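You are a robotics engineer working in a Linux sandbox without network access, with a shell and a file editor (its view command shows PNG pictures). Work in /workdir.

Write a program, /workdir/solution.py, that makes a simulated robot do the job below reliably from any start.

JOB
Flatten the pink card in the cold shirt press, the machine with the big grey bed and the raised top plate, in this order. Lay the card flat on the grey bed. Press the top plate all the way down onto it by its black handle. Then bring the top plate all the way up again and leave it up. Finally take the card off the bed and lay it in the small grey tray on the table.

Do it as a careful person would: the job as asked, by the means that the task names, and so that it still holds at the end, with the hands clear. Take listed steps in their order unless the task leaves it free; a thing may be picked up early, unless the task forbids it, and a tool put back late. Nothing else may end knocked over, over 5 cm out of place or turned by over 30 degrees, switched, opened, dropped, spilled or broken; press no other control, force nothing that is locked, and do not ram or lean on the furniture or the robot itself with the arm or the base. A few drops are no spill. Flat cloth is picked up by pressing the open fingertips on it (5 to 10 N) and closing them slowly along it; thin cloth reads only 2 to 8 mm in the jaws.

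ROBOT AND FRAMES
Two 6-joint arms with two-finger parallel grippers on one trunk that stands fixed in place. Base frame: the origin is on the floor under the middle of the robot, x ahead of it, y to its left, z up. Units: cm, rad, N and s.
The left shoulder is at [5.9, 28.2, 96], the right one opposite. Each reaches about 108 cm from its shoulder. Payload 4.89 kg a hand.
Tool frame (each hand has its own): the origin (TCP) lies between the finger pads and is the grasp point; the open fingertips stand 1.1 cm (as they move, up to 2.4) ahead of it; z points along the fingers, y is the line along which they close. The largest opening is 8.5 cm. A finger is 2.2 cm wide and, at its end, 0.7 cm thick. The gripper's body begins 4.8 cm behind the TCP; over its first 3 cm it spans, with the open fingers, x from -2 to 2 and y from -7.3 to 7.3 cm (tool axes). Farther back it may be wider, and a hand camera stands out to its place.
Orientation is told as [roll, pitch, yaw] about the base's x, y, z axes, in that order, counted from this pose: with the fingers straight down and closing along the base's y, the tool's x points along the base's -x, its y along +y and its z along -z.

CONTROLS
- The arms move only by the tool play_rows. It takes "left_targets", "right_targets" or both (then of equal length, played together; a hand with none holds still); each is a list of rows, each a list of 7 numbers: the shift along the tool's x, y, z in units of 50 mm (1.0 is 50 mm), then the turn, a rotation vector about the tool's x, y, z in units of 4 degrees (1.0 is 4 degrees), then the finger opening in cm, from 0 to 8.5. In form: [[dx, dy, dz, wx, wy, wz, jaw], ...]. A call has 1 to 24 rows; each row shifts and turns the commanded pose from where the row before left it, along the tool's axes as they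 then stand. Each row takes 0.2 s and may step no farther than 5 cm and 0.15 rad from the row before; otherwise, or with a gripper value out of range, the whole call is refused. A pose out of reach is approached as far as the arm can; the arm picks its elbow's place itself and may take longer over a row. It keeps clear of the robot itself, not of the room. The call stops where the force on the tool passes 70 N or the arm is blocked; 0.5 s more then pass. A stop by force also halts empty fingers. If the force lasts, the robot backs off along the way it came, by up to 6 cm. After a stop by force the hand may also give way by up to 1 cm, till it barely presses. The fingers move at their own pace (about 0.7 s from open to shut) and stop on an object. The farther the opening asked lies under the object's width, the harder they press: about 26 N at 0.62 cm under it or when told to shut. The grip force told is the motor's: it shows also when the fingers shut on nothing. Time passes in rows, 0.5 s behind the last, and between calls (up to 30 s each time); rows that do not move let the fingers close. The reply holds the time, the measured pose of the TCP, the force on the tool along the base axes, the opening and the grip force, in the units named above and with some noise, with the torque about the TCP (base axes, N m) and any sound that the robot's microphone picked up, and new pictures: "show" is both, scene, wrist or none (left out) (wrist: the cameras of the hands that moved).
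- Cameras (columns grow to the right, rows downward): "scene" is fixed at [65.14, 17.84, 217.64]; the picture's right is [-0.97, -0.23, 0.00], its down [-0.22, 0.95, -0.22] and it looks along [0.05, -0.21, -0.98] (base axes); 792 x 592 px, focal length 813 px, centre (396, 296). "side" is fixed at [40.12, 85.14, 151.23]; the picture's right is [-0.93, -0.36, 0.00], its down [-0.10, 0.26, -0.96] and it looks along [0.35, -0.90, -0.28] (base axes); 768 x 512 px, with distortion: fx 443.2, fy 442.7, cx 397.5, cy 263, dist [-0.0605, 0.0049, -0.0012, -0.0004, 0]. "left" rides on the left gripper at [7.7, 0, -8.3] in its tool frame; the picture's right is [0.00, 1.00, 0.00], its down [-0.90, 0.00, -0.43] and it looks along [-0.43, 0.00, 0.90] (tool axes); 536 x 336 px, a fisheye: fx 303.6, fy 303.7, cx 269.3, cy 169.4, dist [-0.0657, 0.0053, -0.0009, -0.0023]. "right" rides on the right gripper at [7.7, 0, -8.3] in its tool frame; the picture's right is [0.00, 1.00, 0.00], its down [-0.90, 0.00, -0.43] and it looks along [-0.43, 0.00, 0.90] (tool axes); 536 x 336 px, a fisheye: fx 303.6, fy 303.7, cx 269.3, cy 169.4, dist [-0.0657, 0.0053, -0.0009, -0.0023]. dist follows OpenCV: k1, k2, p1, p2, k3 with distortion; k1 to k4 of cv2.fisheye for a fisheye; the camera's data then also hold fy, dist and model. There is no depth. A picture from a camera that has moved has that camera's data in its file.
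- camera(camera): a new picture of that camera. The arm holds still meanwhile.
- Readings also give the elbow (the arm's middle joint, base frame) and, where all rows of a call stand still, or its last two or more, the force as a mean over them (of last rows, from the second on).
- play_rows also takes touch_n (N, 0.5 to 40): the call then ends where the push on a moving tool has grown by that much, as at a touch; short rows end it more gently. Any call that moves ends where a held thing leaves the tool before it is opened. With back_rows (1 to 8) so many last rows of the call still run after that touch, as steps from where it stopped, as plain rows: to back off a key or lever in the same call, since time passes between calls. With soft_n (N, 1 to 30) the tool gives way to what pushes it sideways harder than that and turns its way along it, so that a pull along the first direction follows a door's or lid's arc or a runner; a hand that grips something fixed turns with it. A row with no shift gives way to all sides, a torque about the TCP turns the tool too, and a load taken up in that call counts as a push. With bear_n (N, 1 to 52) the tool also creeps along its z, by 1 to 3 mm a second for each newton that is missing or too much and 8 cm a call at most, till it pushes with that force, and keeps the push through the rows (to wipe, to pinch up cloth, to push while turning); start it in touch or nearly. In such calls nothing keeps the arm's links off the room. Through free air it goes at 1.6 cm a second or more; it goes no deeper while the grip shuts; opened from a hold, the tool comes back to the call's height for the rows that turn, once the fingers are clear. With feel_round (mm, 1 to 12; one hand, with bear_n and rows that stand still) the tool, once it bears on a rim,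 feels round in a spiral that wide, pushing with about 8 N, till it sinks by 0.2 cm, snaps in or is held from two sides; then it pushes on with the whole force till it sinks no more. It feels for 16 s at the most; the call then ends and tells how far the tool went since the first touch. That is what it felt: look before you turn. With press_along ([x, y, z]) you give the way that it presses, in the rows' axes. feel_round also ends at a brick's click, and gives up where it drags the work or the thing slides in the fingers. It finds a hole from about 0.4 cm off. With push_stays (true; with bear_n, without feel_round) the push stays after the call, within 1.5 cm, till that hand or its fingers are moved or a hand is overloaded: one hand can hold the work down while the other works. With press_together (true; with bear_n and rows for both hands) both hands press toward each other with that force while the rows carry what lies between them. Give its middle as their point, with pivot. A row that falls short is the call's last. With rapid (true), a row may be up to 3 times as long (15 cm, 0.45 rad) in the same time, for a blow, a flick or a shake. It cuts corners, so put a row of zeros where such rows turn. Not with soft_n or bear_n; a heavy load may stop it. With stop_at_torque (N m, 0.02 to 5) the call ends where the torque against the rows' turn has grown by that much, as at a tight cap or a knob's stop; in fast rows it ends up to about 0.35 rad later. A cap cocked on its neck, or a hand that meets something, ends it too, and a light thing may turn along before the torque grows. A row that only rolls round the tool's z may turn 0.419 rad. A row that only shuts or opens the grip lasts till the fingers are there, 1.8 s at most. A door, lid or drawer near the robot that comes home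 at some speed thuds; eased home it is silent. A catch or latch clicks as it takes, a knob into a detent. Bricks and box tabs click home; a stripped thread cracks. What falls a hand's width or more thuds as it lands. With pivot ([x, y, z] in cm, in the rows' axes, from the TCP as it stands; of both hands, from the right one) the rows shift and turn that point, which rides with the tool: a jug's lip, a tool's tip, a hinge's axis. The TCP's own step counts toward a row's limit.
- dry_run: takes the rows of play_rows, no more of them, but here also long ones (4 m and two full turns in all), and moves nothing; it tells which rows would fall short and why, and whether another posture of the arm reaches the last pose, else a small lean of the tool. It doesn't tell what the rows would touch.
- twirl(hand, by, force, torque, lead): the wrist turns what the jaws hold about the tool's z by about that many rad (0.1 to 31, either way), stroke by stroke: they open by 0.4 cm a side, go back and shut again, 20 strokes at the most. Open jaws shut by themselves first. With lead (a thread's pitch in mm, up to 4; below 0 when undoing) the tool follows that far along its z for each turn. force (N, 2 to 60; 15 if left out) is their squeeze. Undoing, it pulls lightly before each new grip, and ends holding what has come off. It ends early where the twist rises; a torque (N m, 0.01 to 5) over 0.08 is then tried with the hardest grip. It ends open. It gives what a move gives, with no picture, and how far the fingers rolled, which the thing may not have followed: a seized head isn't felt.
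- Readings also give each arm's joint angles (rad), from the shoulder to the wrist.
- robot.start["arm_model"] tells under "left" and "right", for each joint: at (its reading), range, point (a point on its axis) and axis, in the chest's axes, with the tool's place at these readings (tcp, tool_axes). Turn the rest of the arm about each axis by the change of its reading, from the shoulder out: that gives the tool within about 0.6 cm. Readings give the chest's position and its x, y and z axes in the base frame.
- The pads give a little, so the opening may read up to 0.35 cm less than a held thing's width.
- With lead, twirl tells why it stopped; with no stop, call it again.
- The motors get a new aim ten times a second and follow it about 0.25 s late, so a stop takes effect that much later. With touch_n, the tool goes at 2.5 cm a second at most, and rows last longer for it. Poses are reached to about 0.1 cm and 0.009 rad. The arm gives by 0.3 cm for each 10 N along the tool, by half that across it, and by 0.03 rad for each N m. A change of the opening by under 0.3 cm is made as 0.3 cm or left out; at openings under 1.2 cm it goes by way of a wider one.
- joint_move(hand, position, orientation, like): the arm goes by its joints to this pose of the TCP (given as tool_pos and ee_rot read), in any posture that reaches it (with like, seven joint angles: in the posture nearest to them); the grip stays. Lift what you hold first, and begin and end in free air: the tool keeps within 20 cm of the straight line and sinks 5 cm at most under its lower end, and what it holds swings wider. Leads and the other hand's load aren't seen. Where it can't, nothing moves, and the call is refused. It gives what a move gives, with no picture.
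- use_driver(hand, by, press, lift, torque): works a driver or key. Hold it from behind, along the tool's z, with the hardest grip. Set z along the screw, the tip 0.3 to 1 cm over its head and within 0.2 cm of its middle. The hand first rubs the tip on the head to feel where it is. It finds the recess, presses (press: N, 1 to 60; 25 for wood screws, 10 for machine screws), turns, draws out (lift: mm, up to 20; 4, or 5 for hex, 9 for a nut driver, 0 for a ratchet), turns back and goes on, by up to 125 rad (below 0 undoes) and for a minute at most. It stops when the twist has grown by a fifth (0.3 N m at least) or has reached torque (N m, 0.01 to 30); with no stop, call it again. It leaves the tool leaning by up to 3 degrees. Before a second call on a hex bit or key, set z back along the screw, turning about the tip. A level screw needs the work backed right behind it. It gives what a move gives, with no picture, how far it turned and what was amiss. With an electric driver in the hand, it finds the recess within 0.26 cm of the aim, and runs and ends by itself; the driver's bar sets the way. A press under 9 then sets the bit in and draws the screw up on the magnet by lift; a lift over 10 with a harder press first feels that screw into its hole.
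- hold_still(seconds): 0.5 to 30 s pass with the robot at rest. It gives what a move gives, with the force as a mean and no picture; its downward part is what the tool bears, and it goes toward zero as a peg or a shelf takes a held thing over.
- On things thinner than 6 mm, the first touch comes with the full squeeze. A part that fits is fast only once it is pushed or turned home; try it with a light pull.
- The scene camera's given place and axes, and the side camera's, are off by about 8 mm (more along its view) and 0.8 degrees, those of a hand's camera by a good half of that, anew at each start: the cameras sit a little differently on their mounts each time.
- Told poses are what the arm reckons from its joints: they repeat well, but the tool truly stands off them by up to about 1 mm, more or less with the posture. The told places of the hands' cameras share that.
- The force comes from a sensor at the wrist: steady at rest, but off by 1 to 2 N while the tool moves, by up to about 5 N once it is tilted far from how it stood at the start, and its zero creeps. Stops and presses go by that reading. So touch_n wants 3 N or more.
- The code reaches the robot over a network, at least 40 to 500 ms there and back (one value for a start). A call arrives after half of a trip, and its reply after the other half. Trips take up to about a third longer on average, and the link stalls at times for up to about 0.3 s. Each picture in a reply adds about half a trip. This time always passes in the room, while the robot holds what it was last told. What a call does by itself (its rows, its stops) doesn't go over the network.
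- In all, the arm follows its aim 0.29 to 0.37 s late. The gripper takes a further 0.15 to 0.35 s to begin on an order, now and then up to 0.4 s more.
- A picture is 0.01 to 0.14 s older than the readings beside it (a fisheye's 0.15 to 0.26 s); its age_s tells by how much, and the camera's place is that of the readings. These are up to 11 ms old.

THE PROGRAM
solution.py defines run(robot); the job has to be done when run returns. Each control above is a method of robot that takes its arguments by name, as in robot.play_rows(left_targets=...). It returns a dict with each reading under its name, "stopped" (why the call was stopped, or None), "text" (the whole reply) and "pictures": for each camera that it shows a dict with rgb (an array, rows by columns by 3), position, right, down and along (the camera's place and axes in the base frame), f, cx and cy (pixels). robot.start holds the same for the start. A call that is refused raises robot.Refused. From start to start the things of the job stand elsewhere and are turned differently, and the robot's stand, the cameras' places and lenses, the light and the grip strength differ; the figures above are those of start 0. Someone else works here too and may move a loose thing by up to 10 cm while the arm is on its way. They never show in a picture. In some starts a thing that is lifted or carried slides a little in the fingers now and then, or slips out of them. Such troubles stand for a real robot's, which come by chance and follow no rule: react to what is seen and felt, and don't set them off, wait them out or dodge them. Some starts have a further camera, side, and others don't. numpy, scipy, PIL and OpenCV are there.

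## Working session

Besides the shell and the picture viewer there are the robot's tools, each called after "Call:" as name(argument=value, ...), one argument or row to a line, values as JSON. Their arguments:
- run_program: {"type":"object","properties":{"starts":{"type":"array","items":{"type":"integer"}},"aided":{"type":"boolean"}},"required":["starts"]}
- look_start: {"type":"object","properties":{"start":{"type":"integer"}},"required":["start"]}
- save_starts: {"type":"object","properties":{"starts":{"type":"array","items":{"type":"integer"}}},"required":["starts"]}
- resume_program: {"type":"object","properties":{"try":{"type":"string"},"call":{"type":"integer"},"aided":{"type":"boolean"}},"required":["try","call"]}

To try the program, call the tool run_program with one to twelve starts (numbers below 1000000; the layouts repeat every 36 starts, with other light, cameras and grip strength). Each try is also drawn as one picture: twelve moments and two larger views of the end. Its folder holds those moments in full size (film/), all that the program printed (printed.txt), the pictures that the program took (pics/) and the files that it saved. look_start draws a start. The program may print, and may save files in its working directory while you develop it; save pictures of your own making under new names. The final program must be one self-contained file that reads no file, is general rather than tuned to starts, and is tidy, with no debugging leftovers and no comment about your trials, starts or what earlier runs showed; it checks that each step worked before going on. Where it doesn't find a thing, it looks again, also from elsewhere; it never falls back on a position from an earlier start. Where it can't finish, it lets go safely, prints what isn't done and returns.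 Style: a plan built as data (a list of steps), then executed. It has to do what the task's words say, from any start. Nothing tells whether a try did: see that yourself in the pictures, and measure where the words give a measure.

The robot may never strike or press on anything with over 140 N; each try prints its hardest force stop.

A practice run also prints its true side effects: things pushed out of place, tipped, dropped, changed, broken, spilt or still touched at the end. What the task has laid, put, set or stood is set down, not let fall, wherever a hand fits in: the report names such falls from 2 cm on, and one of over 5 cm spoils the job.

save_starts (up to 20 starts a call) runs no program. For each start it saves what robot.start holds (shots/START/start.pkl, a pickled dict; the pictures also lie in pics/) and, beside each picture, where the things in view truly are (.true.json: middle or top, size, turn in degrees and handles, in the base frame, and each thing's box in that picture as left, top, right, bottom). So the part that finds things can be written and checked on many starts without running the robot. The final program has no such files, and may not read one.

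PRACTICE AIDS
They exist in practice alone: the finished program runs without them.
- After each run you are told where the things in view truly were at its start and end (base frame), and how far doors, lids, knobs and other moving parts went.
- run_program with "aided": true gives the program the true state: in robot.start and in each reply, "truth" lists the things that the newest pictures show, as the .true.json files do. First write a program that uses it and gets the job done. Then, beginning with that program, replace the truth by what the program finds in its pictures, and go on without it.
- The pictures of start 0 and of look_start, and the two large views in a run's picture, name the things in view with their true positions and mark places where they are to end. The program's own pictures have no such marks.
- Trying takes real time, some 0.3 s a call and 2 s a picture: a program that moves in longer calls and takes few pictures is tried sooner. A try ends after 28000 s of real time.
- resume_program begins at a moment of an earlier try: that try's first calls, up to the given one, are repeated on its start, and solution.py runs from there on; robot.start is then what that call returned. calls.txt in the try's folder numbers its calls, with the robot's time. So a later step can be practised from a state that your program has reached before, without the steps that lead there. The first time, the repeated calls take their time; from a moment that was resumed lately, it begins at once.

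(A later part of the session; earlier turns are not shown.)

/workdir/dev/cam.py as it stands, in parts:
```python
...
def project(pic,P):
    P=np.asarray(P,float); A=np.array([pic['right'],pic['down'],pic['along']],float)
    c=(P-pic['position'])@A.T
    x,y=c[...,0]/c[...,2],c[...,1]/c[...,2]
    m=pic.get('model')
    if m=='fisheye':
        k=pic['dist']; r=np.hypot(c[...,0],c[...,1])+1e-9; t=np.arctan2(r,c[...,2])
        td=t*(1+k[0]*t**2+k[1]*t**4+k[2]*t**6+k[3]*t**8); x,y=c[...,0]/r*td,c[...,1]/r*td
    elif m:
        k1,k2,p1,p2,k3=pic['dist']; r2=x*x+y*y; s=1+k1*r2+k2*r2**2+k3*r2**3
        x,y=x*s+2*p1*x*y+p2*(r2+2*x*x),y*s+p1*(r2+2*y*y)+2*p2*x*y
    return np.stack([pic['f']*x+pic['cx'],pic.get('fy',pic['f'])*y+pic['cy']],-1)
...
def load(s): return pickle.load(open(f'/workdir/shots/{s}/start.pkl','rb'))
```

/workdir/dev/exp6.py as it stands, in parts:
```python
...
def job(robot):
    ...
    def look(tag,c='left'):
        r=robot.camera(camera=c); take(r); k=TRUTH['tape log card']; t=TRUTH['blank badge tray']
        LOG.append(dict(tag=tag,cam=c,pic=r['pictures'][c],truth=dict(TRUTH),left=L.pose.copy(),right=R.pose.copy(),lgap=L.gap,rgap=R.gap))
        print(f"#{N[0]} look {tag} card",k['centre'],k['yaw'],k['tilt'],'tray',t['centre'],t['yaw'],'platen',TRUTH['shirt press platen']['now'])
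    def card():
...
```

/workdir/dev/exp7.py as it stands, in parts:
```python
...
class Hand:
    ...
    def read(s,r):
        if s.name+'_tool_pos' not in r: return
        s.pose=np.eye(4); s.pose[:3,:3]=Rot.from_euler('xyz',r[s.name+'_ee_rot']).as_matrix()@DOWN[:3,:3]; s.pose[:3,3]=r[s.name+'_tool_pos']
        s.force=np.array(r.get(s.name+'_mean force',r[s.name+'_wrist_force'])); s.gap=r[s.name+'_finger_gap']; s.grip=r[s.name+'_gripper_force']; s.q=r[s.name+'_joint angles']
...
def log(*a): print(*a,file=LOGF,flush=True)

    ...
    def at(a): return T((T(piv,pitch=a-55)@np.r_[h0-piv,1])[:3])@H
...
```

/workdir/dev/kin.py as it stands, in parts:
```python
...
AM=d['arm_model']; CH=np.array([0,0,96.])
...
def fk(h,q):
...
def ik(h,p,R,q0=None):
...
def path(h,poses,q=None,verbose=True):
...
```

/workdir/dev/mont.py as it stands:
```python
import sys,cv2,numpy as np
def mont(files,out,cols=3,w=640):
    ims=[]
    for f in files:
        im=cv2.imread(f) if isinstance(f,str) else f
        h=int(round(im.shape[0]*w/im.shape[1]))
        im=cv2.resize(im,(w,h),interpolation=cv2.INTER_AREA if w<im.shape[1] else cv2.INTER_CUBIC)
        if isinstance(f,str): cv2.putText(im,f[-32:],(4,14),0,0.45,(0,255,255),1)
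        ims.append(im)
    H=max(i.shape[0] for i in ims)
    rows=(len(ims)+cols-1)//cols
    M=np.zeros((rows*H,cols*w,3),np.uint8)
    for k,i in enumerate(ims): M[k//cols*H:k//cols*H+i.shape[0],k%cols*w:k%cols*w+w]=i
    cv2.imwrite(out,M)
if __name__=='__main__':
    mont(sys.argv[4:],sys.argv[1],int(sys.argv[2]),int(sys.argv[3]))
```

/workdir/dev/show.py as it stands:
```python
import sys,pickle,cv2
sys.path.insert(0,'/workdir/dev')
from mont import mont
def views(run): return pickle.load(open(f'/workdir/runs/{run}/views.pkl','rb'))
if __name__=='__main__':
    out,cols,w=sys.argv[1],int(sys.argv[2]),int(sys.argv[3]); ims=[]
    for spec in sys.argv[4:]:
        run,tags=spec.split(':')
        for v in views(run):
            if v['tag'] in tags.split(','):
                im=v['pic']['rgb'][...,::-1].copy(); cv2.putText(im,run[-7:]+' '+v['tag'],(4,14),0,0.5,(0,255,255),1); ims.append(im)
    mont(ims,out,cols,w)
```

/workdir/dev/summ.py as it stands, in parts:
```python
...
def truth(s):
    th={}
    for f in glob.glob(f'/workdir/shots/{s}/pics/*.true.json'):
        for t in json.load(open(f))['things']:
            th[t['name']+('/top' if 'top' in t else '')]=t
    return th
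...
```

View /workdir/dev/m1.png

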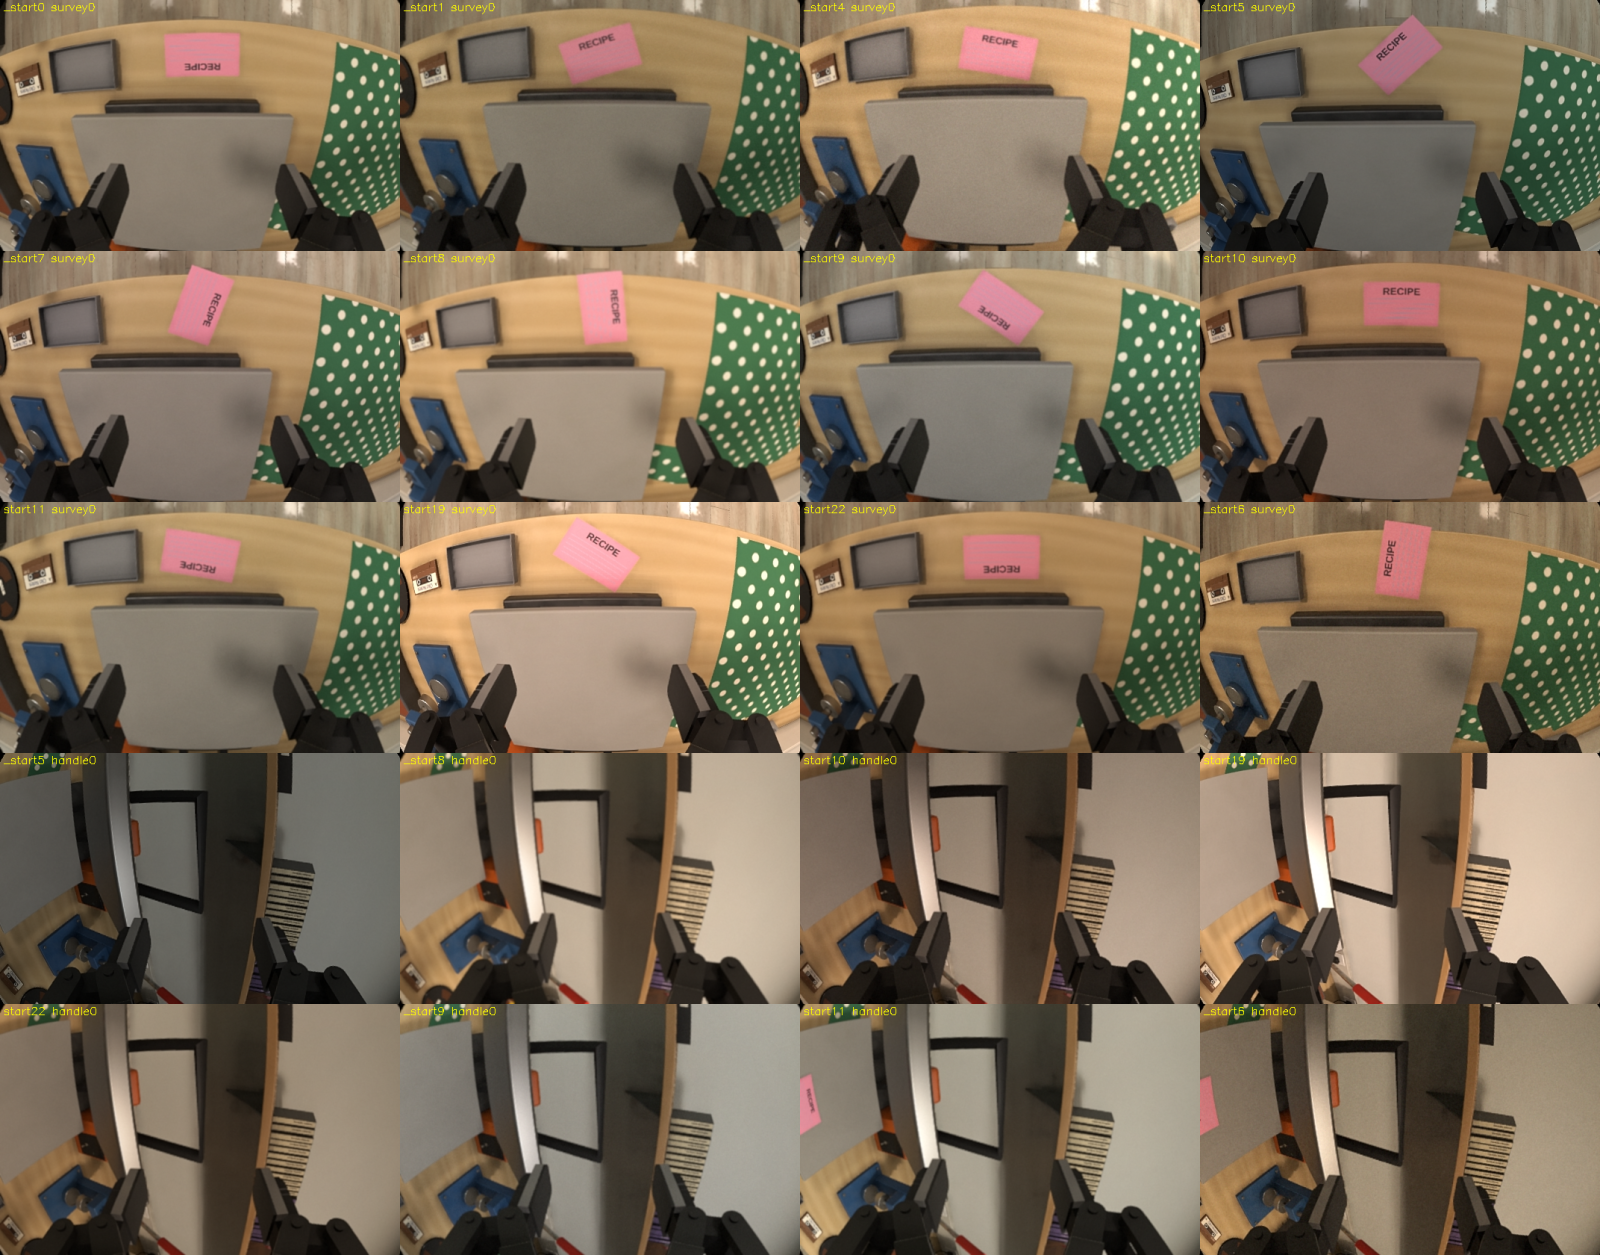

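```bash
cd /workdir; cat > dev/h1.py <<'E'
import sys,numpy as np,cv2
sys.path.insert(0,'dev')
from cam import *; from show import views
ims=[]
for run in ('009_start3','009_start9'):
  for v in views(run):
    if v['tag'] in ('handle1',):
        h=np.array(v['truth']['shirt press platen']['handles'][0]); s=20
        Y,Z=np.meshgrid(np.arange(14,-14,-1/s),np.arange(5,-15,-1/s))
        uv=project(v['pic'],h+np.stack([0*Y,Y,Z],-1)).astype(np.float32)
        im=cv2.remap(v['pic']['rgb'],uv[...,0],uv[...,1],cv2.INTER_CUBIC)[...,::-1].copy()
        im=(255*(im/255)**0.6).astype(np.uint8)
        for y in range(-12,13,2): cv2.line(im,(int((14-y)*s),95),(int((14-y)*s),105),(0,255,255)); cv2.putText(im,str(y),(int((14-y)*s)-6,60),0,0.4,(0,255,255))
        ims.append(im)
cv2.imwrite('dev/m2.png',np.hstack(ims))
E
python3 dev/h1.py
cat > dev/clear.py <<'E'
import sys; sys.path.insert(0,'/workdir/dev')
import numpy as np
from kin import fk,ik,AM
from scipy.spatial.transform import Rotation as Rot
np.set_printoptions(precision=2,suppress=True,linewidth=200)
def T(p=(0,0,0),yaw=0,pitch=0,roll=0):
    M=np.eye(4); M[:3,:3]=Rot.from_euler('xyz',[roll,pitch,yaw],degrees=True).as_matrix(); M[:3,3]=p; return M
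DOWN=np.diag([-1.,1,-1,1])
def level(pitch,side): return T(pitch=pitch-90)@T(yaw=-90*side)@DOWN
QR=np.array([-0.079,-0.417,0,2.121,-0.218,-1.494,1.546]); QL=np.array(AM['left']['at'],float)
def solve(h,P,q):
    p0,Ra,_=fk(h,q); rv=Rot.from_matrix(P[:3,:3]@Ra.T).as_rotvec(); w=0
    for s in np.linspace(0,1,6)[1:]:
        q,e=ik(h,p0+(P[:3,3]-p0)*s,Rot.from_rotvec(rv*s).as_matrix()@Ra,q); w=max(w,e)
    return q,w
def cloud(h,q):
    p,R,pts=fk(h,q); cam=p+R@[7.7,0,-8.3]
    segs=dict(fore=(pts[3],pts[4]),w1=(pts[4],pts[5]),w2=(pts[5],p-R[:,2]*34.2),grip=(p-R[:,2]*34.2,p-R[:,2]*6),fing=(p-R[:,2]*6,p),cam=(cam,cam))
    # the second wrist axis meets the tool's axis
    c=p+R[:,2]*((pts[5]-p)@R[:,2]); segs['w2']=(pts[5],c); segs['grip']=(c,p-R[:,2]*6)
    return {k:np.linspace(a,b,25) for k,(a,b) in segs.items()}
def gap(ql,qr,n=3):
    A,B=cloud('left',ql),cloud('right',qr)
    return sorted((round(float(np.linalg.norm(a[:,None]-b[None],axis=2).min()),1),i,j) for i,a in A.items() for j,b in B.items())[:n]
if __name__=='__main__':
    ql,_=solve('left',T((63,-4,112.3),yaw=-90)@DOWN,QL); qr,_=solve('right',T((58.6,4.4,94.1))@level(28,-1),QR); print(gap(ql,qr)); print({k:(v[0],v[-1]) for k,v in cloud('right',qr).items()})
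    ql,_=solve('left',T((60.8,8,110),yaw=-90)@DOWN,QL); qr,_=solve('right',T((57.4,0.4,91.3))@level(25,-1)@T(pitch=16),QR); print(gap(ql,qr))
    ql,_=solve('left',T((63,-6,106.3),yaw=-90)@DOWN,QL); qr,_=solve('right',T((60,-9.7,91))@level(30,-1),QR); print('ok case',gap(ql,qr))
    for by in (-1,9):
      for a in (0,15,25):
        ql,e1=solve('left',T((65,by+5.5,106))@level(12,1)@T(pitch=-a),QL); qr,e2=solve('right',T((66,by-5.5,109))@level(12,-1)@T(pitch=-a),QR); print(by,a,round(e1,2),round(e2,2),gap(ql,qr,4),fk('left',ql)[1][:,2],fk('right',qr)[1][:,2])
E
python3 dev/clear.py
```

```text
[(13.2, 'fing', 'fore'), (13.2, 'fing', 'w1'), (14.1, 'grip', 'fore')]
{'fore': (array([ 23.89, -24.84, 130.53]), array([ 50.08,  -1.1 , 113.58])), 'w1': (array([ 50.08,  -1.1 , 113.58]), array([ 41.56,   8.31, 113.59])), 'w2': (array([ 41.56,   8.31, 113.59]), array([ 37.23,   4.4 , 105.46])), 'grip': (array([ 37.23,   4.4 , 105.46]), array([53.3 ,  4.4 , 96.92])), 'fing': (array([53.3 ,  4.4 , 96.92]), array([58.6,  4.4, 94.1])), 'cam': (array([51.27, -3.3 , 98.  ]), array([51.27, -3.3 , 98.  ]))}
[(11.9, 'fing', 'fore'), (11.9, 'fing', 'w1'), (14.0, 'grip', 'fore')]
ok case [(15.2, 'fing', 'fing'), (15.2, 'fing', 'grip'), (17.5, 'fing', 'w1')]
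-1 0 0.0 0.0 [(11.4, 'fing', 'fing'), (11.4, 'fing', 'grip'), (11.4, 'grip', 'fing'), (11.4, 'grip', 'grip')] [ 0.98 -0.   -0.21] [ 0.98 -0.   -0.21]
-1 15 0.0 0.0 [(11.4, 'fing', 'fing'), (13.9, 'fing', 'grip'), (14.1, 'grip', 'fing'), (14.5, 'grip', 'grip')] [ 0.94 -0.26 -0.2 ] [ 0.94  0.26 -0.2 ]
-1 25 0.0 0.0 [(11.4, 'fing', 'fing'), (14.8, 'fing', 'grip'), (15.1, 'grip', 'fing'), (16.4, 'grip', 'grip')] [ 0.89 -0.42 -0.19] [ 0.89  0.42 -0.19]
9 0 0.0 0.0 [(11.4, 'fing', 'fing'), (11.4, 'fing', 'grip'), (11.4, 'grip', 'fing'), (11.4, 'grip', 'grip')] [ 0.98 -0.   -0.21] [ 0.98  0.   -0.21]
9 15 0.0 0.0 [(11.4, 'fing', 'fing'), (13.9, 'fing', 'grip'), (14.1, 'grip', 'fing'), (14.5, 'grip', 'grip')] [ 0.94 -0.26 -0.2 ] [ 0.94  0.26 -0.2 ]
9 25 0.0 0.0 [(11.4, 'fing', 'fing'), (14.8, 'fing', 'grip'), (15.1, 'grip', 'fing'), (16.4, 'grip', 'grip')] [ 0.89 -0.42 -0.19] [ 0.89  0.42 -0.19]
```

View /workdir/dev/m2.png

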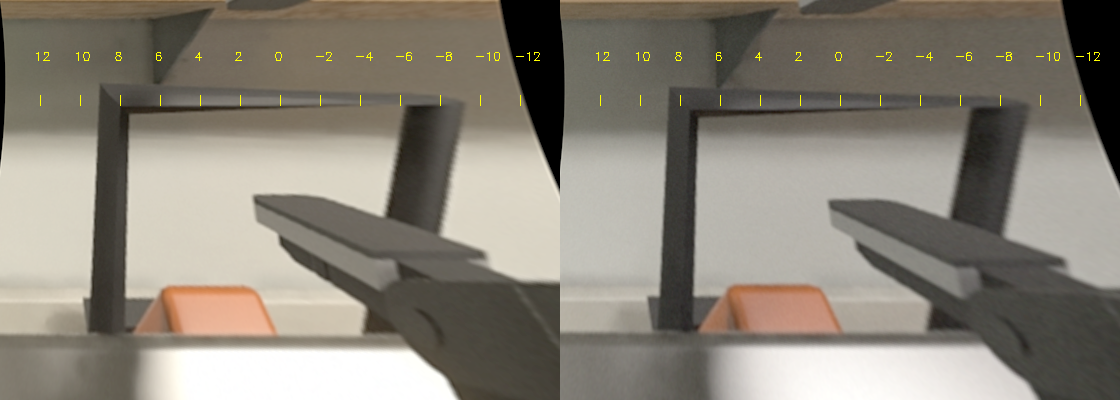

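```bash
cd /workdir; cat > dev/a_vision.py <<'E'
"""Flatten the pink card in the cold shirt press, then lay it in the grey tray.

The left hand looks, slides the card until it juts over an edge, and works the
press's handle. The right hand takes the card by its faces, carries it, and helps
to lift the handle out of its catch. Every place comes from the cameras or from
touch. Lengths are in cm, angles in degrees, forces in N; a pose is a 4 x 4 matrix.
"""
from collections import namedtuple

import cv2
import numpy as np
from numpy.linalg import inv, norm
from scipy.ndimage import gaussian_filter1d
from scipy.optimize import least_squares
from scipy.spatial.transform import Rotation

# Sizes of the things. Depth runs away from the robot, width across it.
CARD_DEPTH, CARD_WIDTH, CARD_THICK = 7.6, 12.7, 0.24
TRAY_DEPTH, TRAY_WIDTH, TRAY_HEIGHT, TRAY_WALL, TRAY_FLOOR = 9.0, 15.0, 2.0, 0.4, 0.3
BED_WIDTH, BED_THICK, BED_RISE = 36.0, 3.0, 9.0
HINGE_BACK, HINGE_UP = 40.5, 6.0                # from the middle of the bed's front edge
HANDLE_OUT, HANDLE_UP, HANDLE_HALF = 45.45, 5.0, 8.0  # from the hinge, with the plate shut
HANDLE_RADIUS = 1.1


class Setback(Exception):
    """Something did not go as planned; the step may be tried again."""


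# ---------------------------------------------------------------- geometry

def frame(x=0.0, y=0.0, z=0.0, yaw=0.0, pitch=0.0, roll=0.0):
    pose = np.eye(4)
    pose[:3, :3] = Rotation.from_euler("xyz", [roll, pitch, yaw], degrees=True).as_matrix()
    pose[:3, 3] = x, y, z
    return pose


def apply(pose, points):
    return np.asarray(points) @ pose[:3, :3].T + pose[:3, 3]


def offset(base, pose):
    """Where a rectangle lies on a base: x, y, z and its turn, between -90 and 90."""
    local = inv(base) @ pose
    yaw = np.degrees(np.arctan2(local[1, 0], local[0, 0]))
    return (*local[:3, 3], (yaw + 90) % 180 - 90)


def tilt(pose):
    return np.degrees(np.arccos(np.clip(pose[2, 2], -1, 1)))


# ---------------------------------------------------------------- perception

class View:
    """A picture and the pose of its camera, corrected by the error of its mount."""

    def __init__(self, picture, mount=np.eye(4)):
        self.lens = picture
        self.told = np.eye(4)
        self.told[:3] = np.array([picture[k] for k in ("right", "down", "along", "position")]).T
        self.pose = self.told @ mount
        smooth = cv2.GaussianBlur(picture["rgb"].astype(np.float32), (0, 0), 0.8)
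        self.image = np.log(smooth + 4)

    def colours(self, points):
        """Log colours at a 2-D array of points; NaN where they are out of sight."""
        lens = self.lens
        x, y, z = np.moveaxis(apply(inv(self.pose), points), -1, 0)
        off_axis = np.hypot(x, y) + 1e-9
        angle = np.arctan2(off_axis, z)
        if lens.get("model") == "fisheye":
            bend = np.polyval([*lens["dist"][::-1], 1], angle ** 2)
            x, y = x / off_axis * angle * bend, y / off_axis * angle * bend
        else:
            k1, k2, p1, p2, k3 = lens.get("dist", [0] * 5)
            x, y = x / np.maximum(z, 1), y / np.maximum(z, 1)
            r2 = x * x + y * y
            bend = np.polyval([k3, k2, k1, 1], r2)
            x, y = (x * bend + 2 * p1 * x * y + p2 * (r2 + 2 * x * x),
                    y * bend + 2 * p2 * x * y + p1 * (r2 + 2 * y * y))
        column = np.where(angle < 1.1, lens["f"] * x + lens["cx"], -9)
        row = np.clip(lens.get("fy", lens["f"]) * y + lens["cy"], -9, 9999)
        return cv2.remap(self.image, column.astype(np.float32), row.astype(np.float32),
                         cv2.INTER_LINEAR, borderValue=(np.nan,) * 3)


def ramp(value, low, high):
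    return np.clip((value - low) / (high - low), 0, 1)


def hues(colours):
    return colours[..., 0] - colours[..., 1], colours[..., 2] - colours[..., 1]


def pink(colours):
    red, blue = hues(colours)
    return (ramp(red + blue, 0, 0.45) * ramp(red, 1.1, 0.85) * ramp(blue, 0.45, 0.3)
            * ramp(blue, -0.4, -0.25) * ramp(colours[..., 0], 4.0, 4.4))


def wooden(colours):
    red, blue = hues(colours)
    return ramp(red - 2 * blue, 0.25, 1.1)


def not_wooden(colours):
    return 1 - wooden(colours)


def pale_grey(colours):
    red, blue = hues(colours)
    return ramp(np.hypot(red - 0.08, blue + 0.11), 0.33, 0.08) * ramp(colours[..., 1], 3.6, 4.2)


class Shape:
    """The outline of a slab's top face, and the colour that tells it from what is round it."""

    def __init__(self, corners, height, colour, yaws, contrast):
        points, normals = [], []
        for start, end in zip(corners, corners[1:]):
            start, end = np.array([*start, 0.0]), np.array([*end, 0.0])
            length = norm(end - start)
            along = (end - start) / length
            for distance in np.linspace(0.6, length - 0.6, int(length * 2)):
                points.append(start + distance * along)
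                normals.append([along[1], -along[0], 0])
        self.points, self.normals = np.array(points), np.array(normals)
        self.height, self.colour, self.yaws, self.contrast = height, colour, yaws, contrast


def rectangle(depth, width):
    x, y = depth / 2, width / 2
    return [(-x, -y), (x, -y), (x, y), (-x, y), (-x, -y)]


CARD = Shape(rectangle(CARD_DEPTH, CARD_WIDTH), CARD_THICK, pink, range(-90, 90, 5), 0.4)
TRAY = Shape(rectangle(TRAY_DEPTH, TRAY_WIDTH), TRAY_HEIGHT, not_wooden, range(-90, 90, 5), 0.3)
TABLE = Shape([(0, 25), (0, -25)], 0, wooden, range(-20, 21, 2), 0.12)
BED = Shape([(14, BED_WIDTH / 2), (0, BED_WIDTH / 2), (0, -BED_WIDTH / 2), (14, -BED_WIDTH / 2)],
            BED_THICK, pale_grey, range(-20, 21, 2), 0.3)

# How far a fit may move a pose: x, y, z, yaw, pitch, roll.
ON_PLANE = np.array([3, 3, 1e-3, 10, 1e-3, 1e-3])
ANY_HEIGHT = np.array([3, 3, 3, 10, 1e-3, 1e-3])
ANY_TILT = np.array([3, 3, 3, 10, 10, 10])
MOUNT_ERROR = np.array([0.5, 0.5, 0.5, 0.6, 0.6, 0.6])


def plane_grid(base, xs, ys):
    x, y = np.meshgrid(xs, ys, indexing="ij")
    return apply(base, np.stack([x, y, np.zeros_like(x)], -1))


def spot_card(views, heights):
    """The point within reach where several views agree on a pink patch, or None."""
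    xs, ys = np.arange(30.0, 110), np.arange(-60.0, 60)
    best, spot = 0.4 * min(len(views), 2), None
    for z in heights:
        grid = plane_grid(frame(z=z), xs, ys)
        seen = sum(np.nan_to_num(pink(view.colours(grid))) for view in views)
        patch = cv2.GaussianBlur(seen, (0, 0), 2.5) - cv2.GaussianBlur(seen, (0, 0), 8)
        if patch.max() > best:
            best, spot = patch.max(), frame(*grid.reshape(-1, 3)[patch.argmax()])
    return spot


def search(views, shape, base, x_range, y_range):
    """The best match of an outline in the plane of base: its contrast and its pose."""
    cell = 0.4
    half = int((norm(shape.points, axis=1).max() + 3) / cell)
    xs, ys = (np.arange(low - half * cell, high + half * cell, cell)
              for low, high in (x_range, y_range))
    layers = np.array([shape.colour(view.colours(plane_grid(base, xs, ys))) for view in views])
    seen = np.isfinite(layers).sum(0)
    image = np.where(seen, np.nansum(layers, 0) / np.maximum(seen, 1), 0.5).astype(np.float32)
    band = np.array([0.4, 0.8, 1.2, 1.6, 2.0])
    best, pose = -np.inf, None
    for yaw in shape.yaws:
        kernel = np.zeros((2 * half + 1,) * 2, np.float32)
        for sign in (-1, 1):
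            points = shape.points[:, None] - sign * band[:, None] * shape.normals[:, None]
            index = np.rint(apply(frame(yaw=yaw), points.reshape(-1, 3)) / cell).astype(int) + half
            np.add.at(kernel, (index[:, 0], index[:, 1]), sign / len(index))
        score = cv2.matchTemplate(image, kernel, cv2.TM_CCORR)
        if score.max() > best:
            i, j = np.unravel_index(score.argmax(), score.shape)
            best, pose = score.max(), base @ frame(xs[i + half], ys[j + half], yaw=yaw)
    return best, pose


def edge_rays(view, shape, pose, reach):
    """Outline points near which the view shows an edge, their normals, and the rays to it."""
    eye = apply(inv(pose), view.pose[:3, 3])
    facing = ((eye - shape.points) * shape.normals).sum(1) > 0
    points = shape.points - np.outer(facing, [0, 0, shape.height])
    pitch = norm(eye) / view.lens["f"] / 3
    margin = 9
    count = int(reach / pitch) + margin
    shifts = pitch * np.arange(-count, count + 1)
    samples = apply(pose, points[:, None] + shifts[:, None] * shape.normals[:, None])
    profile = shape.colour(view.colours(samples))
    visible = np.isfinite(profile).all(1)
    profile = np.nan_to_num(profile)
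    peak = gaussian_filter1d(profile, 4, axis=1, order=1)[:, margin:-margin].argmin(1) + margin
    each = np.arange(len(points))
    drop = profile[each, peak - margin] - profile[each, peak + margin]
    keep = visible & (drop > shape.contrast)
    return points[keep], shape.normals[keep], apply(inv(view.pose), samples[each, peak][keep])


def edge_misses(camera, pose, points, normals, rays):
    """How far outside the outline the rays pass."""
    local = inv(pose) @ camera
    eye, rays = local[:3, 3], rays @ local[:3, :3].T
    hits = eye + rays * ((points[:, 2] - eye[2]) / rays[:, 2])[:, None]
    return ((hits - points) * normals).sum(1)


def fit(views, shape, pose, freedom, calibrate=False):
    """Fit an outline to the edges in the views: its pose, and the share that is matched.

    With calibrate, the views' common camera mount is corrected as well.
    """
    spread = np.r_[freedom, MOUNT_ERROR] if calibrate else freedom
    change = np.zeros(len(spread))

    def cameras(values):
        return [view.told @ frame(*values[6:]) if calibrate else view.pose for view in views]

    def misses(values):
        return np.concatenate([edge_misses(camera, pose @ frame(*values[:6]), *edge)
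                               for camera, edge in zip(cameras(values), edges)])

    for reach in (1.2, 0.6, 0.3):
        edges = [edge_rays(view, shape, pose @ frame(*change[:6]), reach) for view in views]
        change = least_squares(lambda values: np.r_[misses(values), 0.1 * values / spread], change,
                               x_scale=spread, loss="cauchy", f_scale=reach / 4).x
        for view, camera in zip(views, cameras(change)):
            view.pose = camera
    matched = (abs(misses(change)) < 0.12).sum() / len(shape.points) / len(views)
    return pose @ frame(*change[:6]), matched


def find(views, shape, base, x_range, y_range, freedom=ON_PLANE, share=0.5):
    """The pose of a shape near the plane of base, or None if it is not clearly there."""
    contrast, pose = search(views, shape, base, x_range, y_range)
    if contrast < shape.contrast:
        return None
    pose, matched = fit(views, shape, pose, freedom)
    return pose if matched >= share else None


def plate_angle(view, hinge):
    """The plate's angle, from where its dark handle shows; None if it does not."""
    bar = [(-HANDLE_OUT, y, HANDLE_UP) for y in np.linspace(-5, 7, 25)]
    best, found = 0.3, None
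    for angle in np.arange(30, 70, 0.1):
        middle = apply(hinge @ frame(pitch=angle), bar)
        across = np.cross(hinge[:3, 1], middle[0] - view.pose[:3, 3])
        shifts = np.outer([-1.6, -1.2, -0.3, 0, 0.3, 1.2, 1.6], across / norm(across))
        light = view.colours(middle + shifts[:, None])[..., 1].mean(1)
        darkness = min(light[:2].mean(), light[5:].mean()) - light[2:5].mean()
        if darkness > best:
            best, found = darkness, angle
    return found
E
cat > dev/t1.py <<'E'
import sys,glob,time; sys.path.insert(0,'dev')
from a_vision import *
from cam import load; from summ import truth; from show import views as vw
np.set_printoptions(precision=2,suppress=True,linewidth=200)
E=[]
for s in range(36):
    d=load(s); t=truth(s); c=np.array(t['tape log card']['centre']); t0=time.time()
    r=[]
    for names in (('scene','left','right'),('left','right'),('scene','left')):
        p=spot_card([View(d['pictures'][k]) for k in names],np.arange(65,110))
        r.append(p[:3,3]-c if p is not None else np.full(3,99))
    p=spot_card([View(d['pictures']['scene'])],[86,95]); r.append(p[:3,3]-c if p is not None else np.full(3,99))
    E.append(r)
E=np.array(E); print(time.time()-t0); print(abs(E).max(0)); print(np.where(abs(E).max(2)>4))
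E
python3 dev/t1.py
cat > dev/t2.py <<'E'
import sys,glob,time; sys.path.insert(0,'dev')
from a_vision import *
from show import views as vw
np.set_printoptions(precision=2,suppress=True,linewidth=200)
def tc(v):
    k=v['truth']['tape log card']; return frame(k['centre'][0],k['centre'][1],k['centre'][2]+0.14,yaw=k['yaw']+90)
for r in sorted(glob.glob('runs/009*'))+['runs/008_start6']:
    V=vw(r[5:]); by={}
    for v in V: by.setdefault(v['tag'],v)
    t0=time.time()
    c=tc(by['survey0']); ov=View(by['survey0']['pic'])
    g=frame(c[0,3]+1,c[1,3]-1,c[2,3]+2)
    s,p=search([ov],CARD,g,(-14,14),(-14,14)); p,m=fit([ov],CARD,p,ANY_HEIGHT)
    vs=[View(by['survey%d'%i]['pic']) for i in range(5)]
    p2,m2=fit(vs,CARD,p,ANY_HEIGHT,True); mount=inv(vs[0].told)@vs[0].pose
    ov=vs[0]; top=frame(p2[0,3],p2[1,3],p2[2,3]-CARD_THICK)
    s3,tb=search([vs[1],vs[3]],TABLE,top,(-20,0),(0,0.5)); tb,m3=fit([vs[1],vs[3]],TABLE,tb,ON_PLANE)
    s4,bd=search([ov],BED,tb@frame(z=9),(5,30),(-25,25)); bd,m4=fit([ov],BED,bd,ON_PLANE)
    s5,tr=search([ov],TRAY,tb@frame(z=2),(3,25),(-40,40)); tr,m5=fit([ov],TRAY,tr,ON_PLANE)
    b=np.array(by['survey0']['truth']['shirt press bed/top']['top'])-[17,0,0]; y=np.array(by['survey0']['truth']['blank badge tray/top']['top'])+[0,0,1.7]
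    A=np.array
    print(r[9:],'%.2f'%s,A(offset(c,p)),'%.2f'%m,'cal',A(offset(c,p2)),'%.2f'%m2,'tb %.2f %.2f'%(s3,m3),A(offset(frame(*b-[14,0,9]),tb))[[0,3]],'bed %.2f %.2f'%(s4,m4),A(offset(frame(*b),bd))[[0,1,3]],'tray %.2f %.2f'%(s5,m5),A(offset(frame(*y),tr))[[0,1,3]],'%.1fs'%(time.time()-t0))
E
python3 dev/t2.py
```

```text
0.2245500087738037
[[2.  1.5 2.1]
 [2.  1.3 2.1]
 [3.5 3.1 7.1]
 [2.8 3.7 8.9]]
(array([ 2,  3, 10, 31]), array([2, 2, 2, 3]))
start0 0.96 [ 0.13  0.15 -0.23  0.14] 1.00 cal [ 0.02 -0.01 -0.02 -0.01] 1.00 tb 0.35 0.74 [ 0.02 -0.09] bed 0.74 0.29 [-0.38  0.33 -3.77] tray 0.78 0.75 [0.05 0.48 0.01] 0.2s
start1 0.91 [ 0.23  0.1  -0.39 -0.61] 1.00 cal [ 0.02 -0.13  0.06 -0.68] 1.00 tb 0.30 0.55 [-0.12 -0.47] bed 0.82 0.62 [ 0.22  0.25 -0.4 ] tray 0.75 0.77 [-0.17  0.61 -0.55] 0.2s
start10 0.97 [ 0.34 -0.06  0.44  0.09] 1.00 cal [ 0.03 -0.    0.18  0.46] 1.00 tb 0.36 0.73 [-0.03  0.12] bed 0.88 0.63 [ 0.38 -0.17  0.4 ] tray 0.82 0.80 [0.11 0.71 0.11] 0.2s
start11 0.94 [-0.08 -0.18 -0.26 -0.41] 1.00 cal [ 0.    0.01 -0.02 -0.21] 1.00 tb 0.34 0.64 [-0.01 -0.16] bed 0.72 0.34 [-0.3   0.32 -3.16] tray 0.72 0.81 [-0.01 -0.24 -0.24] 0.2s
start19 0.86 [-0.22  0.69  0.07 -0.33] 1.00 cal [-0.02 -0.1  -0.02 -0.66] 1.00 tb 0.25 0.66 [ 0.09 -0.15] bed 0.77 0.59 [-0.89  0.27 -0.09] tray 0.78 0.95 [-0.    0.05 -0.05] 0.2s
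start22 0.98 [0.1  0.05 0.62 0.34] 1.00 cal [ 0.09  0.04  0.13 -0.02] 1.00 tb 0.31 0.54 [0.07 0.02] bed 0.85 0.63 [0.46 0.29 0.19] tray 0.82 0.74 [ 0.15 -0.08  0.01] 0.2s
start3 0.92 [-0.26 -0.11 -0.25  0.44] 1.00 cal [-0.02 -0.   -0.01  0.86] 1.00 tb 0.30 0.63 [-0.05  0.38] bed 0.69 0.59 [-1.2  -0.05  0.3 ] tray 0.74 0.77 [0.13 0.74 0.19] 0.2s
start4 0.90 [-0.04  0.59 -0.58  0.15] 1.00 cal [-0.1  -0.08  0.17 -0.59] 1.00 tb 0.29 0.43 [ 0.11 -0.59] bed 0.78 0.61 [-0.78  0.25 -0.46] tray 0.78 0.67 [-0.05  0.54 -0.6 ] 0.2s
start5 0.96 [-0.02  0.24  0.24  0.07] 1.00 cal [0.02 0.03 0.09 0.13] 1.00 tb 0.34 0.66 [0.04 0.15] bed 0.71 0.78 [0.52 0.19 0.05] tray 0.61 0.80 [0.09 0.03 0.01] 0.2s
start7 0.93 [-0.01 -0.11 -0.14  0.01] 1.00 cal [ 0.11  0.02  0.04 -0.07] 0.99 tb 0.30 0.62 [ 0.08 -0.29] bed 0.70 0.27 [-0.43  0.64 -4.02] tray 0.73 0.82 [-0.01  0.14 -0.3 ] 0.2s
start8 0.89 [ 0.3  -0.44 -0.64  0.76] 1.00 cal [ 0.11  0.01 -0.08  0.28] 1.00 tb 0.22 0.56 [-0.01 -0.08] bed 0.74 0.59 [-1.24  0.01 -0.29] tray 0.78 0.76 [-0.05  0.87 -0.4 ] 0.2s
start9 0.94 [ 0.29  0.31 -0.1   0.6 ] 1.00 cal [-0.04  0.07  0.14 -0.23] 1.00 tb 0.30 0.73 [ 0.03 -0.77] bed 0.59 0.73 [ 0.26  0.11 -0.79] tray 0.61 0.75 [-0.31  0.07 -1.24] 0.2s
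start6 0.99 [-0.22  0.4   1.13 -0.75] 1.00 cal [-0.09 -0.    0.04 -0.81] 1.00 tb 0.31 0.47 [ 0.06 -0.69] bed 0.80 0.64 [ 0.51 -0.15 -0.35] tray 0.79 0.77 [-0.17  0.65 -0.96] 0.2s
```

```bash
cd /workdir; cat > dev/t3.py <<'E'
import sys,glob,time; sys.path.insert(0,'dev')
from a_vision import *
from show import views as vw
np.set_printoptions(precision=2,suppress=True,linewidth=200)
A=np.array
def tc(v):
    k=v['truth']['tape log card']; return frame(k['centre'][0],k['centre'][1],k['centre'][2]+0.14,yaw=k['yaw']+90)
out={}
for r in sorted(glob.glob('runs/009*'))+['runs/008_start6']:
    V=vw(r[5:]); by={}
    for v in V: by.setdefault(v['tag'],v)
    c=tc(by['survey0'])
    vs=[View(by['survey%d'%i]['pic']) for i in range(5)]
    p2,m2=fit(vs,CARD,c,ANY_HEIGHT,True); mount=inv(vs[0].told)@vs[0].pose
    b=frame(*A(by['survey0']['truth']['shirt press bed/top']['top'])-[17,0,0])
    for v in V:
        w=View(v['pic'],mount); t=v['tag']; y=frame(*A(v['truth']['blank badge tray/top']['top'])+[0,0,1.7])
        def rec(name,shape,true,base,xr,yr,fr=ON_PLANE):
            s,p=search([w],shape,base,xr,yr); p,m=fit([w],shape,p,fr); out.setdefault((t,name),[]).append([s,m,*offset(true,p),tilt(inv(true)@p)])
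        if t in('bed0','on_bed'): rec('bed',BED,b,b,(-5,5),(-8,8)); rec('bedz',BED,b,b,(-5,5),(-8,8),ANY_HEIGHT)
        if t=='bed0': tb=b@frame(-14,0,-9); rec('table',TABLE,tb,tb,(-8,8),(0,0.5))
        if t in('tray0','over_tray','in_tray') and r[9:] in('start3','start6','start11'): rec('tray',TRAY,y,y,(-8,10),(-12,12))
        if t in('hover_drag','hover_cage','on_bed','at_edge','in_tray') and r[9:] in('start3','start6','start11','start9'):
            c=tc(v); rec('card',CARD,c,frame(*c[:3,3]),(-12,12),(-12,12));rec('card6',CARD,c,frame(*c[:3,3]),(-12,12),(-12,12),ANY_TILT)
        if t=='over_tray' and r[9:] in('start3','start6','start11'):
            k=v['truth']['tape log card']; c=frame(*k['centre'],pitch=k['tilt'])@frame(z=0.12)
            rec('held',CARD,c,c,(-4,4),(-6,6))
for k,a in out.items():
    a=A(a); print(k,len(a),'min s,m',a[:,:2].min(0),'lo',a[:,2:].min(0),'hi',a[:,2:].max(0))
E
python3 dev/t3.py; cat > dev/h2.py <<'E'
import sys; sys.path.insert(0,'dev')
from a_vision import *; from show import views as vw
V={v['tag']:v for v in vw('009_start3')[::-1]}; ims=[]
for t in ('survey0','survey1','bed0'):
    w=View(V[t]['pic']); g=plane_grid(frame(70,9,95),np.arange(4,-8,-0.04),np.arange(22,6,-0.04))
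    im=np.nan_to_num(np.exp(w.colours(g))).clip(0,255).astype(np.uint8)[...,::-1].copy(); im[100,::6]=(0,255,255); im[::6,100]=(0,255,255); ims.append(im); print(w.pose[:3,3])
cv2.imwrite('dev/m2.png',np.hstack(ims))
E
python3 dev/h2.py
```

```text
('bed0', 'bed') 12 min s,m [0.5  0.65] lo [-0.12 -0.01  0.   -0.86  0.  ] hi [0.13 0.53 0.   0.41 0.  ]
('bed0', 'bedz') 12 min s,m [0.5 0. ] lo [-0.   -0.    0.   -0.69  0.  ] hi [ 4.39 31.56 30.65  9.    0.  ]
('bed0', 'table') 12 min s,m [0.14 0.08] lo [-0.43 -0.    0.   -1.27  0.  ] hi [ 9.05  0.61  0.   17.14  0.  ]
('on_bed', 'bed') 9 min s,m [0.33 0.59] lo [-0.08 -2.79  0.   -0.84  0.  ] hi [0.14 0.6  0.   0.25 0.  ]
('on_bed', 'bedz') 9 min s,m [0.33 0.  ] lo [ 0.01 -2.8  -0.   -0.84  0.  ] hi [ 4.25 26.4  21.6   0.16  0.  ]
('hover_drag', 'card') 4 min s,m [0.77 0.72] lo [-0.13 -0.12 -0.   -0.81  0.  ] hi [0.04 0.11 0.   0.7  0.  ]
('hover_drag', 'card6') 4 min s,m [0.77 0.72] lo [-0.13 -0.14 -0.01 -0.84  0.17] hi [-0.01  0.11  0.13  0.95  0.81]
('hover_cage', 'card') 8 min s,m [0.91 0.59] lo [-0.18 -0.13  0.   -0.95  0.  ] hi [0.12 0.25 0.   0.81 0.  ]
('hover_cage', 'card6') 8 min s,m [0.91 1.  ] lo [-0.2  -0.14  0.02 -0.93  0.16] hi [0.09 0.16 0.24 0.89 0.69]
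('at_edge', 'card') 8 min s,m [0.88 0.88] lo [-0.05 -0.16 -0.   -0.49  0.  ] hi [0.05 0.11 0.   0.62 0.  ]
('at_edge', 'card6') 8 min s,m [0.88 0.97] lo [-0.04 -0.21  0.06 -0.59  0.58] hi [0.07 0.14 0.39 0.57 2.17]
('on_bed', 'card') 4 min s,m [0.96 0.74] lo [-0.03 -0.1   0.   -0.7   0.  ] hi [0.05 0.03 0.   0.34 0.  ]
('on_bed', 'card6') 4 min s,m [0.96 1.  ] lo [-0.05 -0.24  0.31 -0.62  0.73] hi [0.02 0.17 0.49 0.44 1.21]
('tray0', 'tray') 3 min s,m [0.68 0.68] lo [-0.02 -0.45  0.   -0.73  0.  ] hi [ 0.07 -0.27  0.    0.6   0.  ]
('over_tray', 'tray') 3 min s,m [0.5  0.55] lo [ 0.04 -0.18 -0.   -0.56  0.  ] hi [ 0.08 -0.1  -0.    0.41  0.  ]
('over_tray', 'held') 3 min s,m [0.9  0.86] lo [ 0.15  0.05  0.   -0.31  0.  ] hi [ 0.18  0.08  0.   -0.05  0.  ]
('in_tray', 'tray') 3 min s,m [0.64 0.81] lo [-0.02 -0.17 -0.   -0.29  0.  ] hi [ 0.04 -0.12  0.    0.44  0.  ]
('in_tray', 'card') 4 min s,m [0.69 0.5 ] lo [-0.19 -0.14  0.   -1.22  0.  ] hi [0.17 0.02 0.   1.21 0.  ]
('in_tray', 'card6') 4 min s,m [0.69 0.71] lo [-0.13 -0.24  0.49 -0.96  1.19] hi [0.15 0.3  1.16 0.74 5.23]
[ 56.53  15.09 124.4 ]
[ 62.52  24.77 110.39]
[ 73.89  22.65 125.27]
```

View /workdir/dev/m2.png

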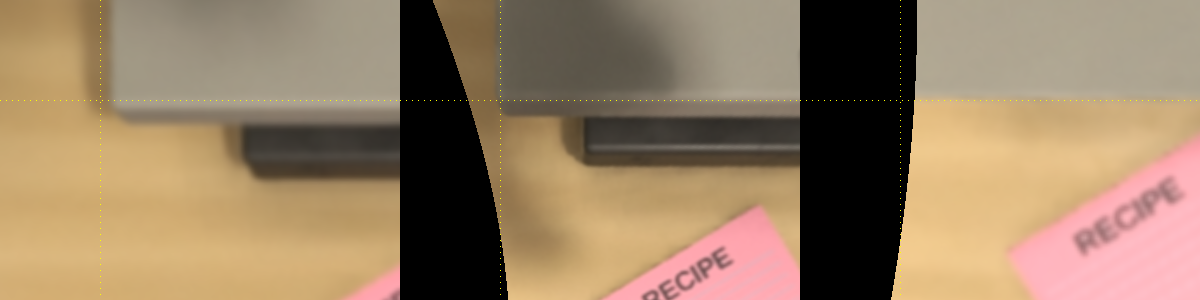

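```bash
cd /workdir; python3 - <<'E'
s=open('dev/a_vision.py').read()
s=s.replace("BED_WIDTH, BED_THICK, BED_RISE = 36.0, 3.0, 9.0","BED_WIDTH, BED_THICK, BED_RISE = 36.0, 2.0, 9.0")
s=s.replace("ramp(colours[..., 1], 3.6, 4.2)","ramp(colours[..., 1], 3.6, 5.0)")
old=s[s.index("    profile = shape.colour(view.colours(samples))"):s.index("def edge_misses")]
new='''    colours = view.colours(samples)
    visible = np.isfinite(colours).all((1, 2))
    colours = np.nan_to_num(colours)
    profile = shape.colour(colours)
    peak = gaussian_filter1d(profile, 4, axis=1, order=1)[:, margin:-margin].argmin(1) + margin
    each = np.arange(len(points))
    drop = profile[each, peak - margin] - profile[each, peak + margin]
    keep = visible & (drop > shape.contrast)
    # The edge lies where the inner colour has half given way to the outer one.
    window = np.exp(colours[each[:, None], peak[:, None] + np.arange(-margin, margin + 1)])
    window -= window[:, -1:]
    inner = (window * window[:, :1]).sum(2) / ((window[:, :1] ** 2).sum(2) + 1)
    shift = shifts[peak] + pitch * (np.clip(inner, 0, 1).sum(1) - margin - 0.5)
    rays = apply(inv(view.pose) @ pose, points + shift[:, None] * shape.normals)
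    return points[keep], shape.normals[keep], rays[keep]


'''
s=s.replace(old,new)
open('dev/a_vision.py','w').write(s)
E
python3 dev/t3.py | grep -v bedz; python3 dev/t2.py
```

```text
('bed0', 'bed') 12 min s,m [0.33 0.62] lo [-0.1  -0.01  0.   -1.25  0.  ] hi [0.11 0.54 0.   0.1  0.  ]
('bed0', 'table') 12 min s,m [0.14 0.08] lo [-0.19 -0.    0.   -0.93  0.  ] hi [ 9.06  0.6   0.   15.71  0.  ]
('on_bed', 'bed') 9 min s,m [0.25 0.57] lo [ 0.   -0.07  0.   -0.7   0.  ] hi [0.14 0.55 0.   0.25 0.  ]
('hover_drag', 'card') 4 min s,m [0.77 0.72] lo [-0.12 -0.12  0.   -0.86  0.  ] hi [0.03 0.07 0.   0.59 0.  ]
('hover_drag', 'card6') 4 min s,m [0.77 0.72] lo [-0.12 -0.13  0.02 -0.79  0.16] hi [-0.05  0.07  0.18  0.82  0.75]
('hover_cage', 'card') 8 min s,m [0.92 0.76] lo [-0.17 -0.13  0.   -0.72  0.  ] hi [0.07 0.31 0.   0.71 0.  ]
('hover_cage', 'card6') 8 min s,m [0.92 1.  ] lo [-0.19 -0.16  0.05 -0.85  0.14] hi [0.09 0.11 0.23 0.76 0.65]
('at_edge', 'card') 8 min s,m [0.88 0.97] lo [-0.09 -0.18 -0.   -0.55  0.  ] hi [0.06 0.12 0.   0.59 0.  ]
('at_edge', 'card6') 8 min s,m [0.88 1.  ] lo [-0.08 -0.18  0.02 -0.63  0.14] hi [0.05 0.09 0.27 0.57 0.84]
('on_bed', 'card') 4 min s,m [0.97 1.  ] lo [-0.02 -0.11  0.   -0.67  0.  ] hi [0.05 0.01 0.   0.34 0.  ]
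('on_bed', 'card6') 4 min s,m [0.97 1.  ] lo [-0.04 -0.14  0.08 -0.63  0.31] hi [0.03 0.06 0.23 0.39 1.  ]
('tray0', 'tray') 3 min s,m [0.68 0.64] lo [ 0.01 -0.46 -0.   -0.55  0.  ] hi [ 0.05 -0.32 -0.    0.39  0.  ]
('over_tray', 'tray') 3 min s,m [0.5  0.44] lo [-0.03 -0.24 -0.   -0.6   0.  ] hi [ 0.01 -0.11 -0.    0.53  0.  ]
('over_tray', 'held') 3 min s,m [0.9  0.93] lo [ 0.05  0.02  0.   -0.45  0.  ] hi [0.1  0.09 0.   0.16 0.  ]
('in_tray', 'tray') 3 min s,m [0.64 0.79] lo [ 0.   -0.22 -0.   -0.27  0.  ] hi [ 0.07  0.01 -0.    0.32  0.  ]
('in_tray', 'card') 4 min s,m [0.69 0.69] lo [-0.07 -0.11  0.   -0.95  0.  ] hi [0.13 0.06 0.   0.48 0.  ]
('in_tray', 'card6') 4 min s,m [0.69 0.71] lo [-0.08 -0.08 -0.01 -0.84  1.17] hi [0.14 0.19 1.03 0.54 4.17]
start0 0.96 [ 0.14  0.14 -0.25  0.04] 1.00 cal [ 0.   -0.01 -0.01 -0.05] 1.00 tb 0.36 0.76 [ 0.06 -0.05] bed 0.73 0.78 [ 0.13  0.07 -0.05] tray 0.79 0.75 [ 0.03  0.29 -0.09] 0.2s
start1 0.91 [ 0.24  0.1  -0.3  -0.55] 1.00 cal [ 0.04 -0.14  0.08 -0.7 ] 1.00 tb 0.30 0.71 [-0.07 -0.4 ] bed 0.70 0.77 [-0.01  0.28 -0.52] tray 0.76 0.73 [-0.05  0.39 -0.4 ] 0.2s
start10 0.97 [ 0.32 -0.06  0.24  0.01] 1.00 cal [0.06 0.01 0.14 0.42] 1.00 tb 0.36 0.75 [-0.01  0.25] bed 0.74 0.78 [0.09 0.19 0.41] tray 0.83 0.76 [0.2  0.37 0.28] 0.2s
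start11 0.94 [-0.08 -0.18 -0.27 -0.29] 1.00 cal [-0.02  0.01 -0.02 -0.22] 1.00 tb 0.33 0.75 [ 0.   -0.17] bed 0.67 0.77 [ 0.08 -0.09 -0.11] tray 0.72 0.83 [ 0.08  0.18 -0.27] 0.2s
start19 0.86 [-0.21  0.69  0.1  -0.26] 1.00 cal [-0.   -0.09 -0.01 -0.67] 1.00 tb 0.24 0.73 [ 0.13 -0.14] bed 0.80 0.76 [ 0.15  0.2  -0.11] tray 0.79 0.91 [ 0.07  0.15 -0.18] 0.2s
start22 0.98 [0.11 0.05 0.5  0.3 ] 1.00 cal [0.06 0.04 0.13 0.01] 1.00 tb 0.31 0.71 [0.08 0.16] bed 0.73 0.78 [0.2  0.19 0.25] tray 0.82 0.75 [0.27 0.32 0.17] 0.2s
start3 0.92 [-0.29 -0.11 -0.06  0.42] 1.00 cal [-0.03  0.    0.01  0.75] 1.00 tb 0.30 0.67 [0.04 0.36] bed 0.78 0.78 [0.15 0.29 0.22] tray 0.74 0.47 [0.08 0.59 0.39] 0.2s
start4 0.90 [-0.04  0.59 -0.64  0.19] 1.00 cal [-0.07 -0.07  0.18 -0.6 ] 1.00 tb 0.29 0.65 [ 0.13 -0.51] bed 0.79 0.78 [ 0.15  0.19 -0.49] tray 0.79 0.53 [ 0.03  0.41 -0.44] 0.2s
start5 0.96 [-0.04  0.26  0.04  0.02] 1.00 cal [0.03 0.01 0.07 0.02] 1.00 tb 0.34 0.67 [0.05 0.16] bed 0.53 0.70 [0.14 0.12 0.03] tray 0.60 0.62 [0.15 0.23 0.58] 0.2s
start7 0.93 [ 0.01 -0.17 -0.5   0.07] 1.00 cal [ 0.1   0.04 -0.01 -0.04] 1.00 tb 0.30 0.64 [ 0.07 -0.21] bed 0.70 0.78 [ 0.11  0.19 -0.15] tray 0.72 0.61 [-0.06  0.22 -0.1 ] 0.2s
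start8 0.89 [ 0.3  -0.45 -0.67  0.78] 1.00 cal [ 0.11  0.01 -0.11  0.2 ] 1.00 tb 0.22 0.58 [ 0.03 -0.05] bed 0.83 0.78 [ 0.08  0.28 -0.23] tray 0.78 0.55 [-0.08  0.61  0.43] 0.2s
start9 0.94 [ 0.3   0.33 -0.24  0.61] 1.00 cal [-0.06  0.05  0.14 -0.14] 1.00 tb 0.31 0.76 [ 0.03 -0.61] bed 0.61 0.86 [ 0.02  0.03 -0.66] tray 0.61 0.79 [-0.19  0.22 -1.  ] 0.2s
start6 0.99 [-0.22  0.45  0.94 -0.75] 1.00 cal [-0.08 -0.01 -0.   -0.8 ] 1.00 tb 0.31 0.60 [ 0.06 -0.48] bed 0.72 0.78 [ 0.13 -0.11 -0.34] tray 0.79 0.74 [-0.11  0.28 -0.14] 0.2s
```

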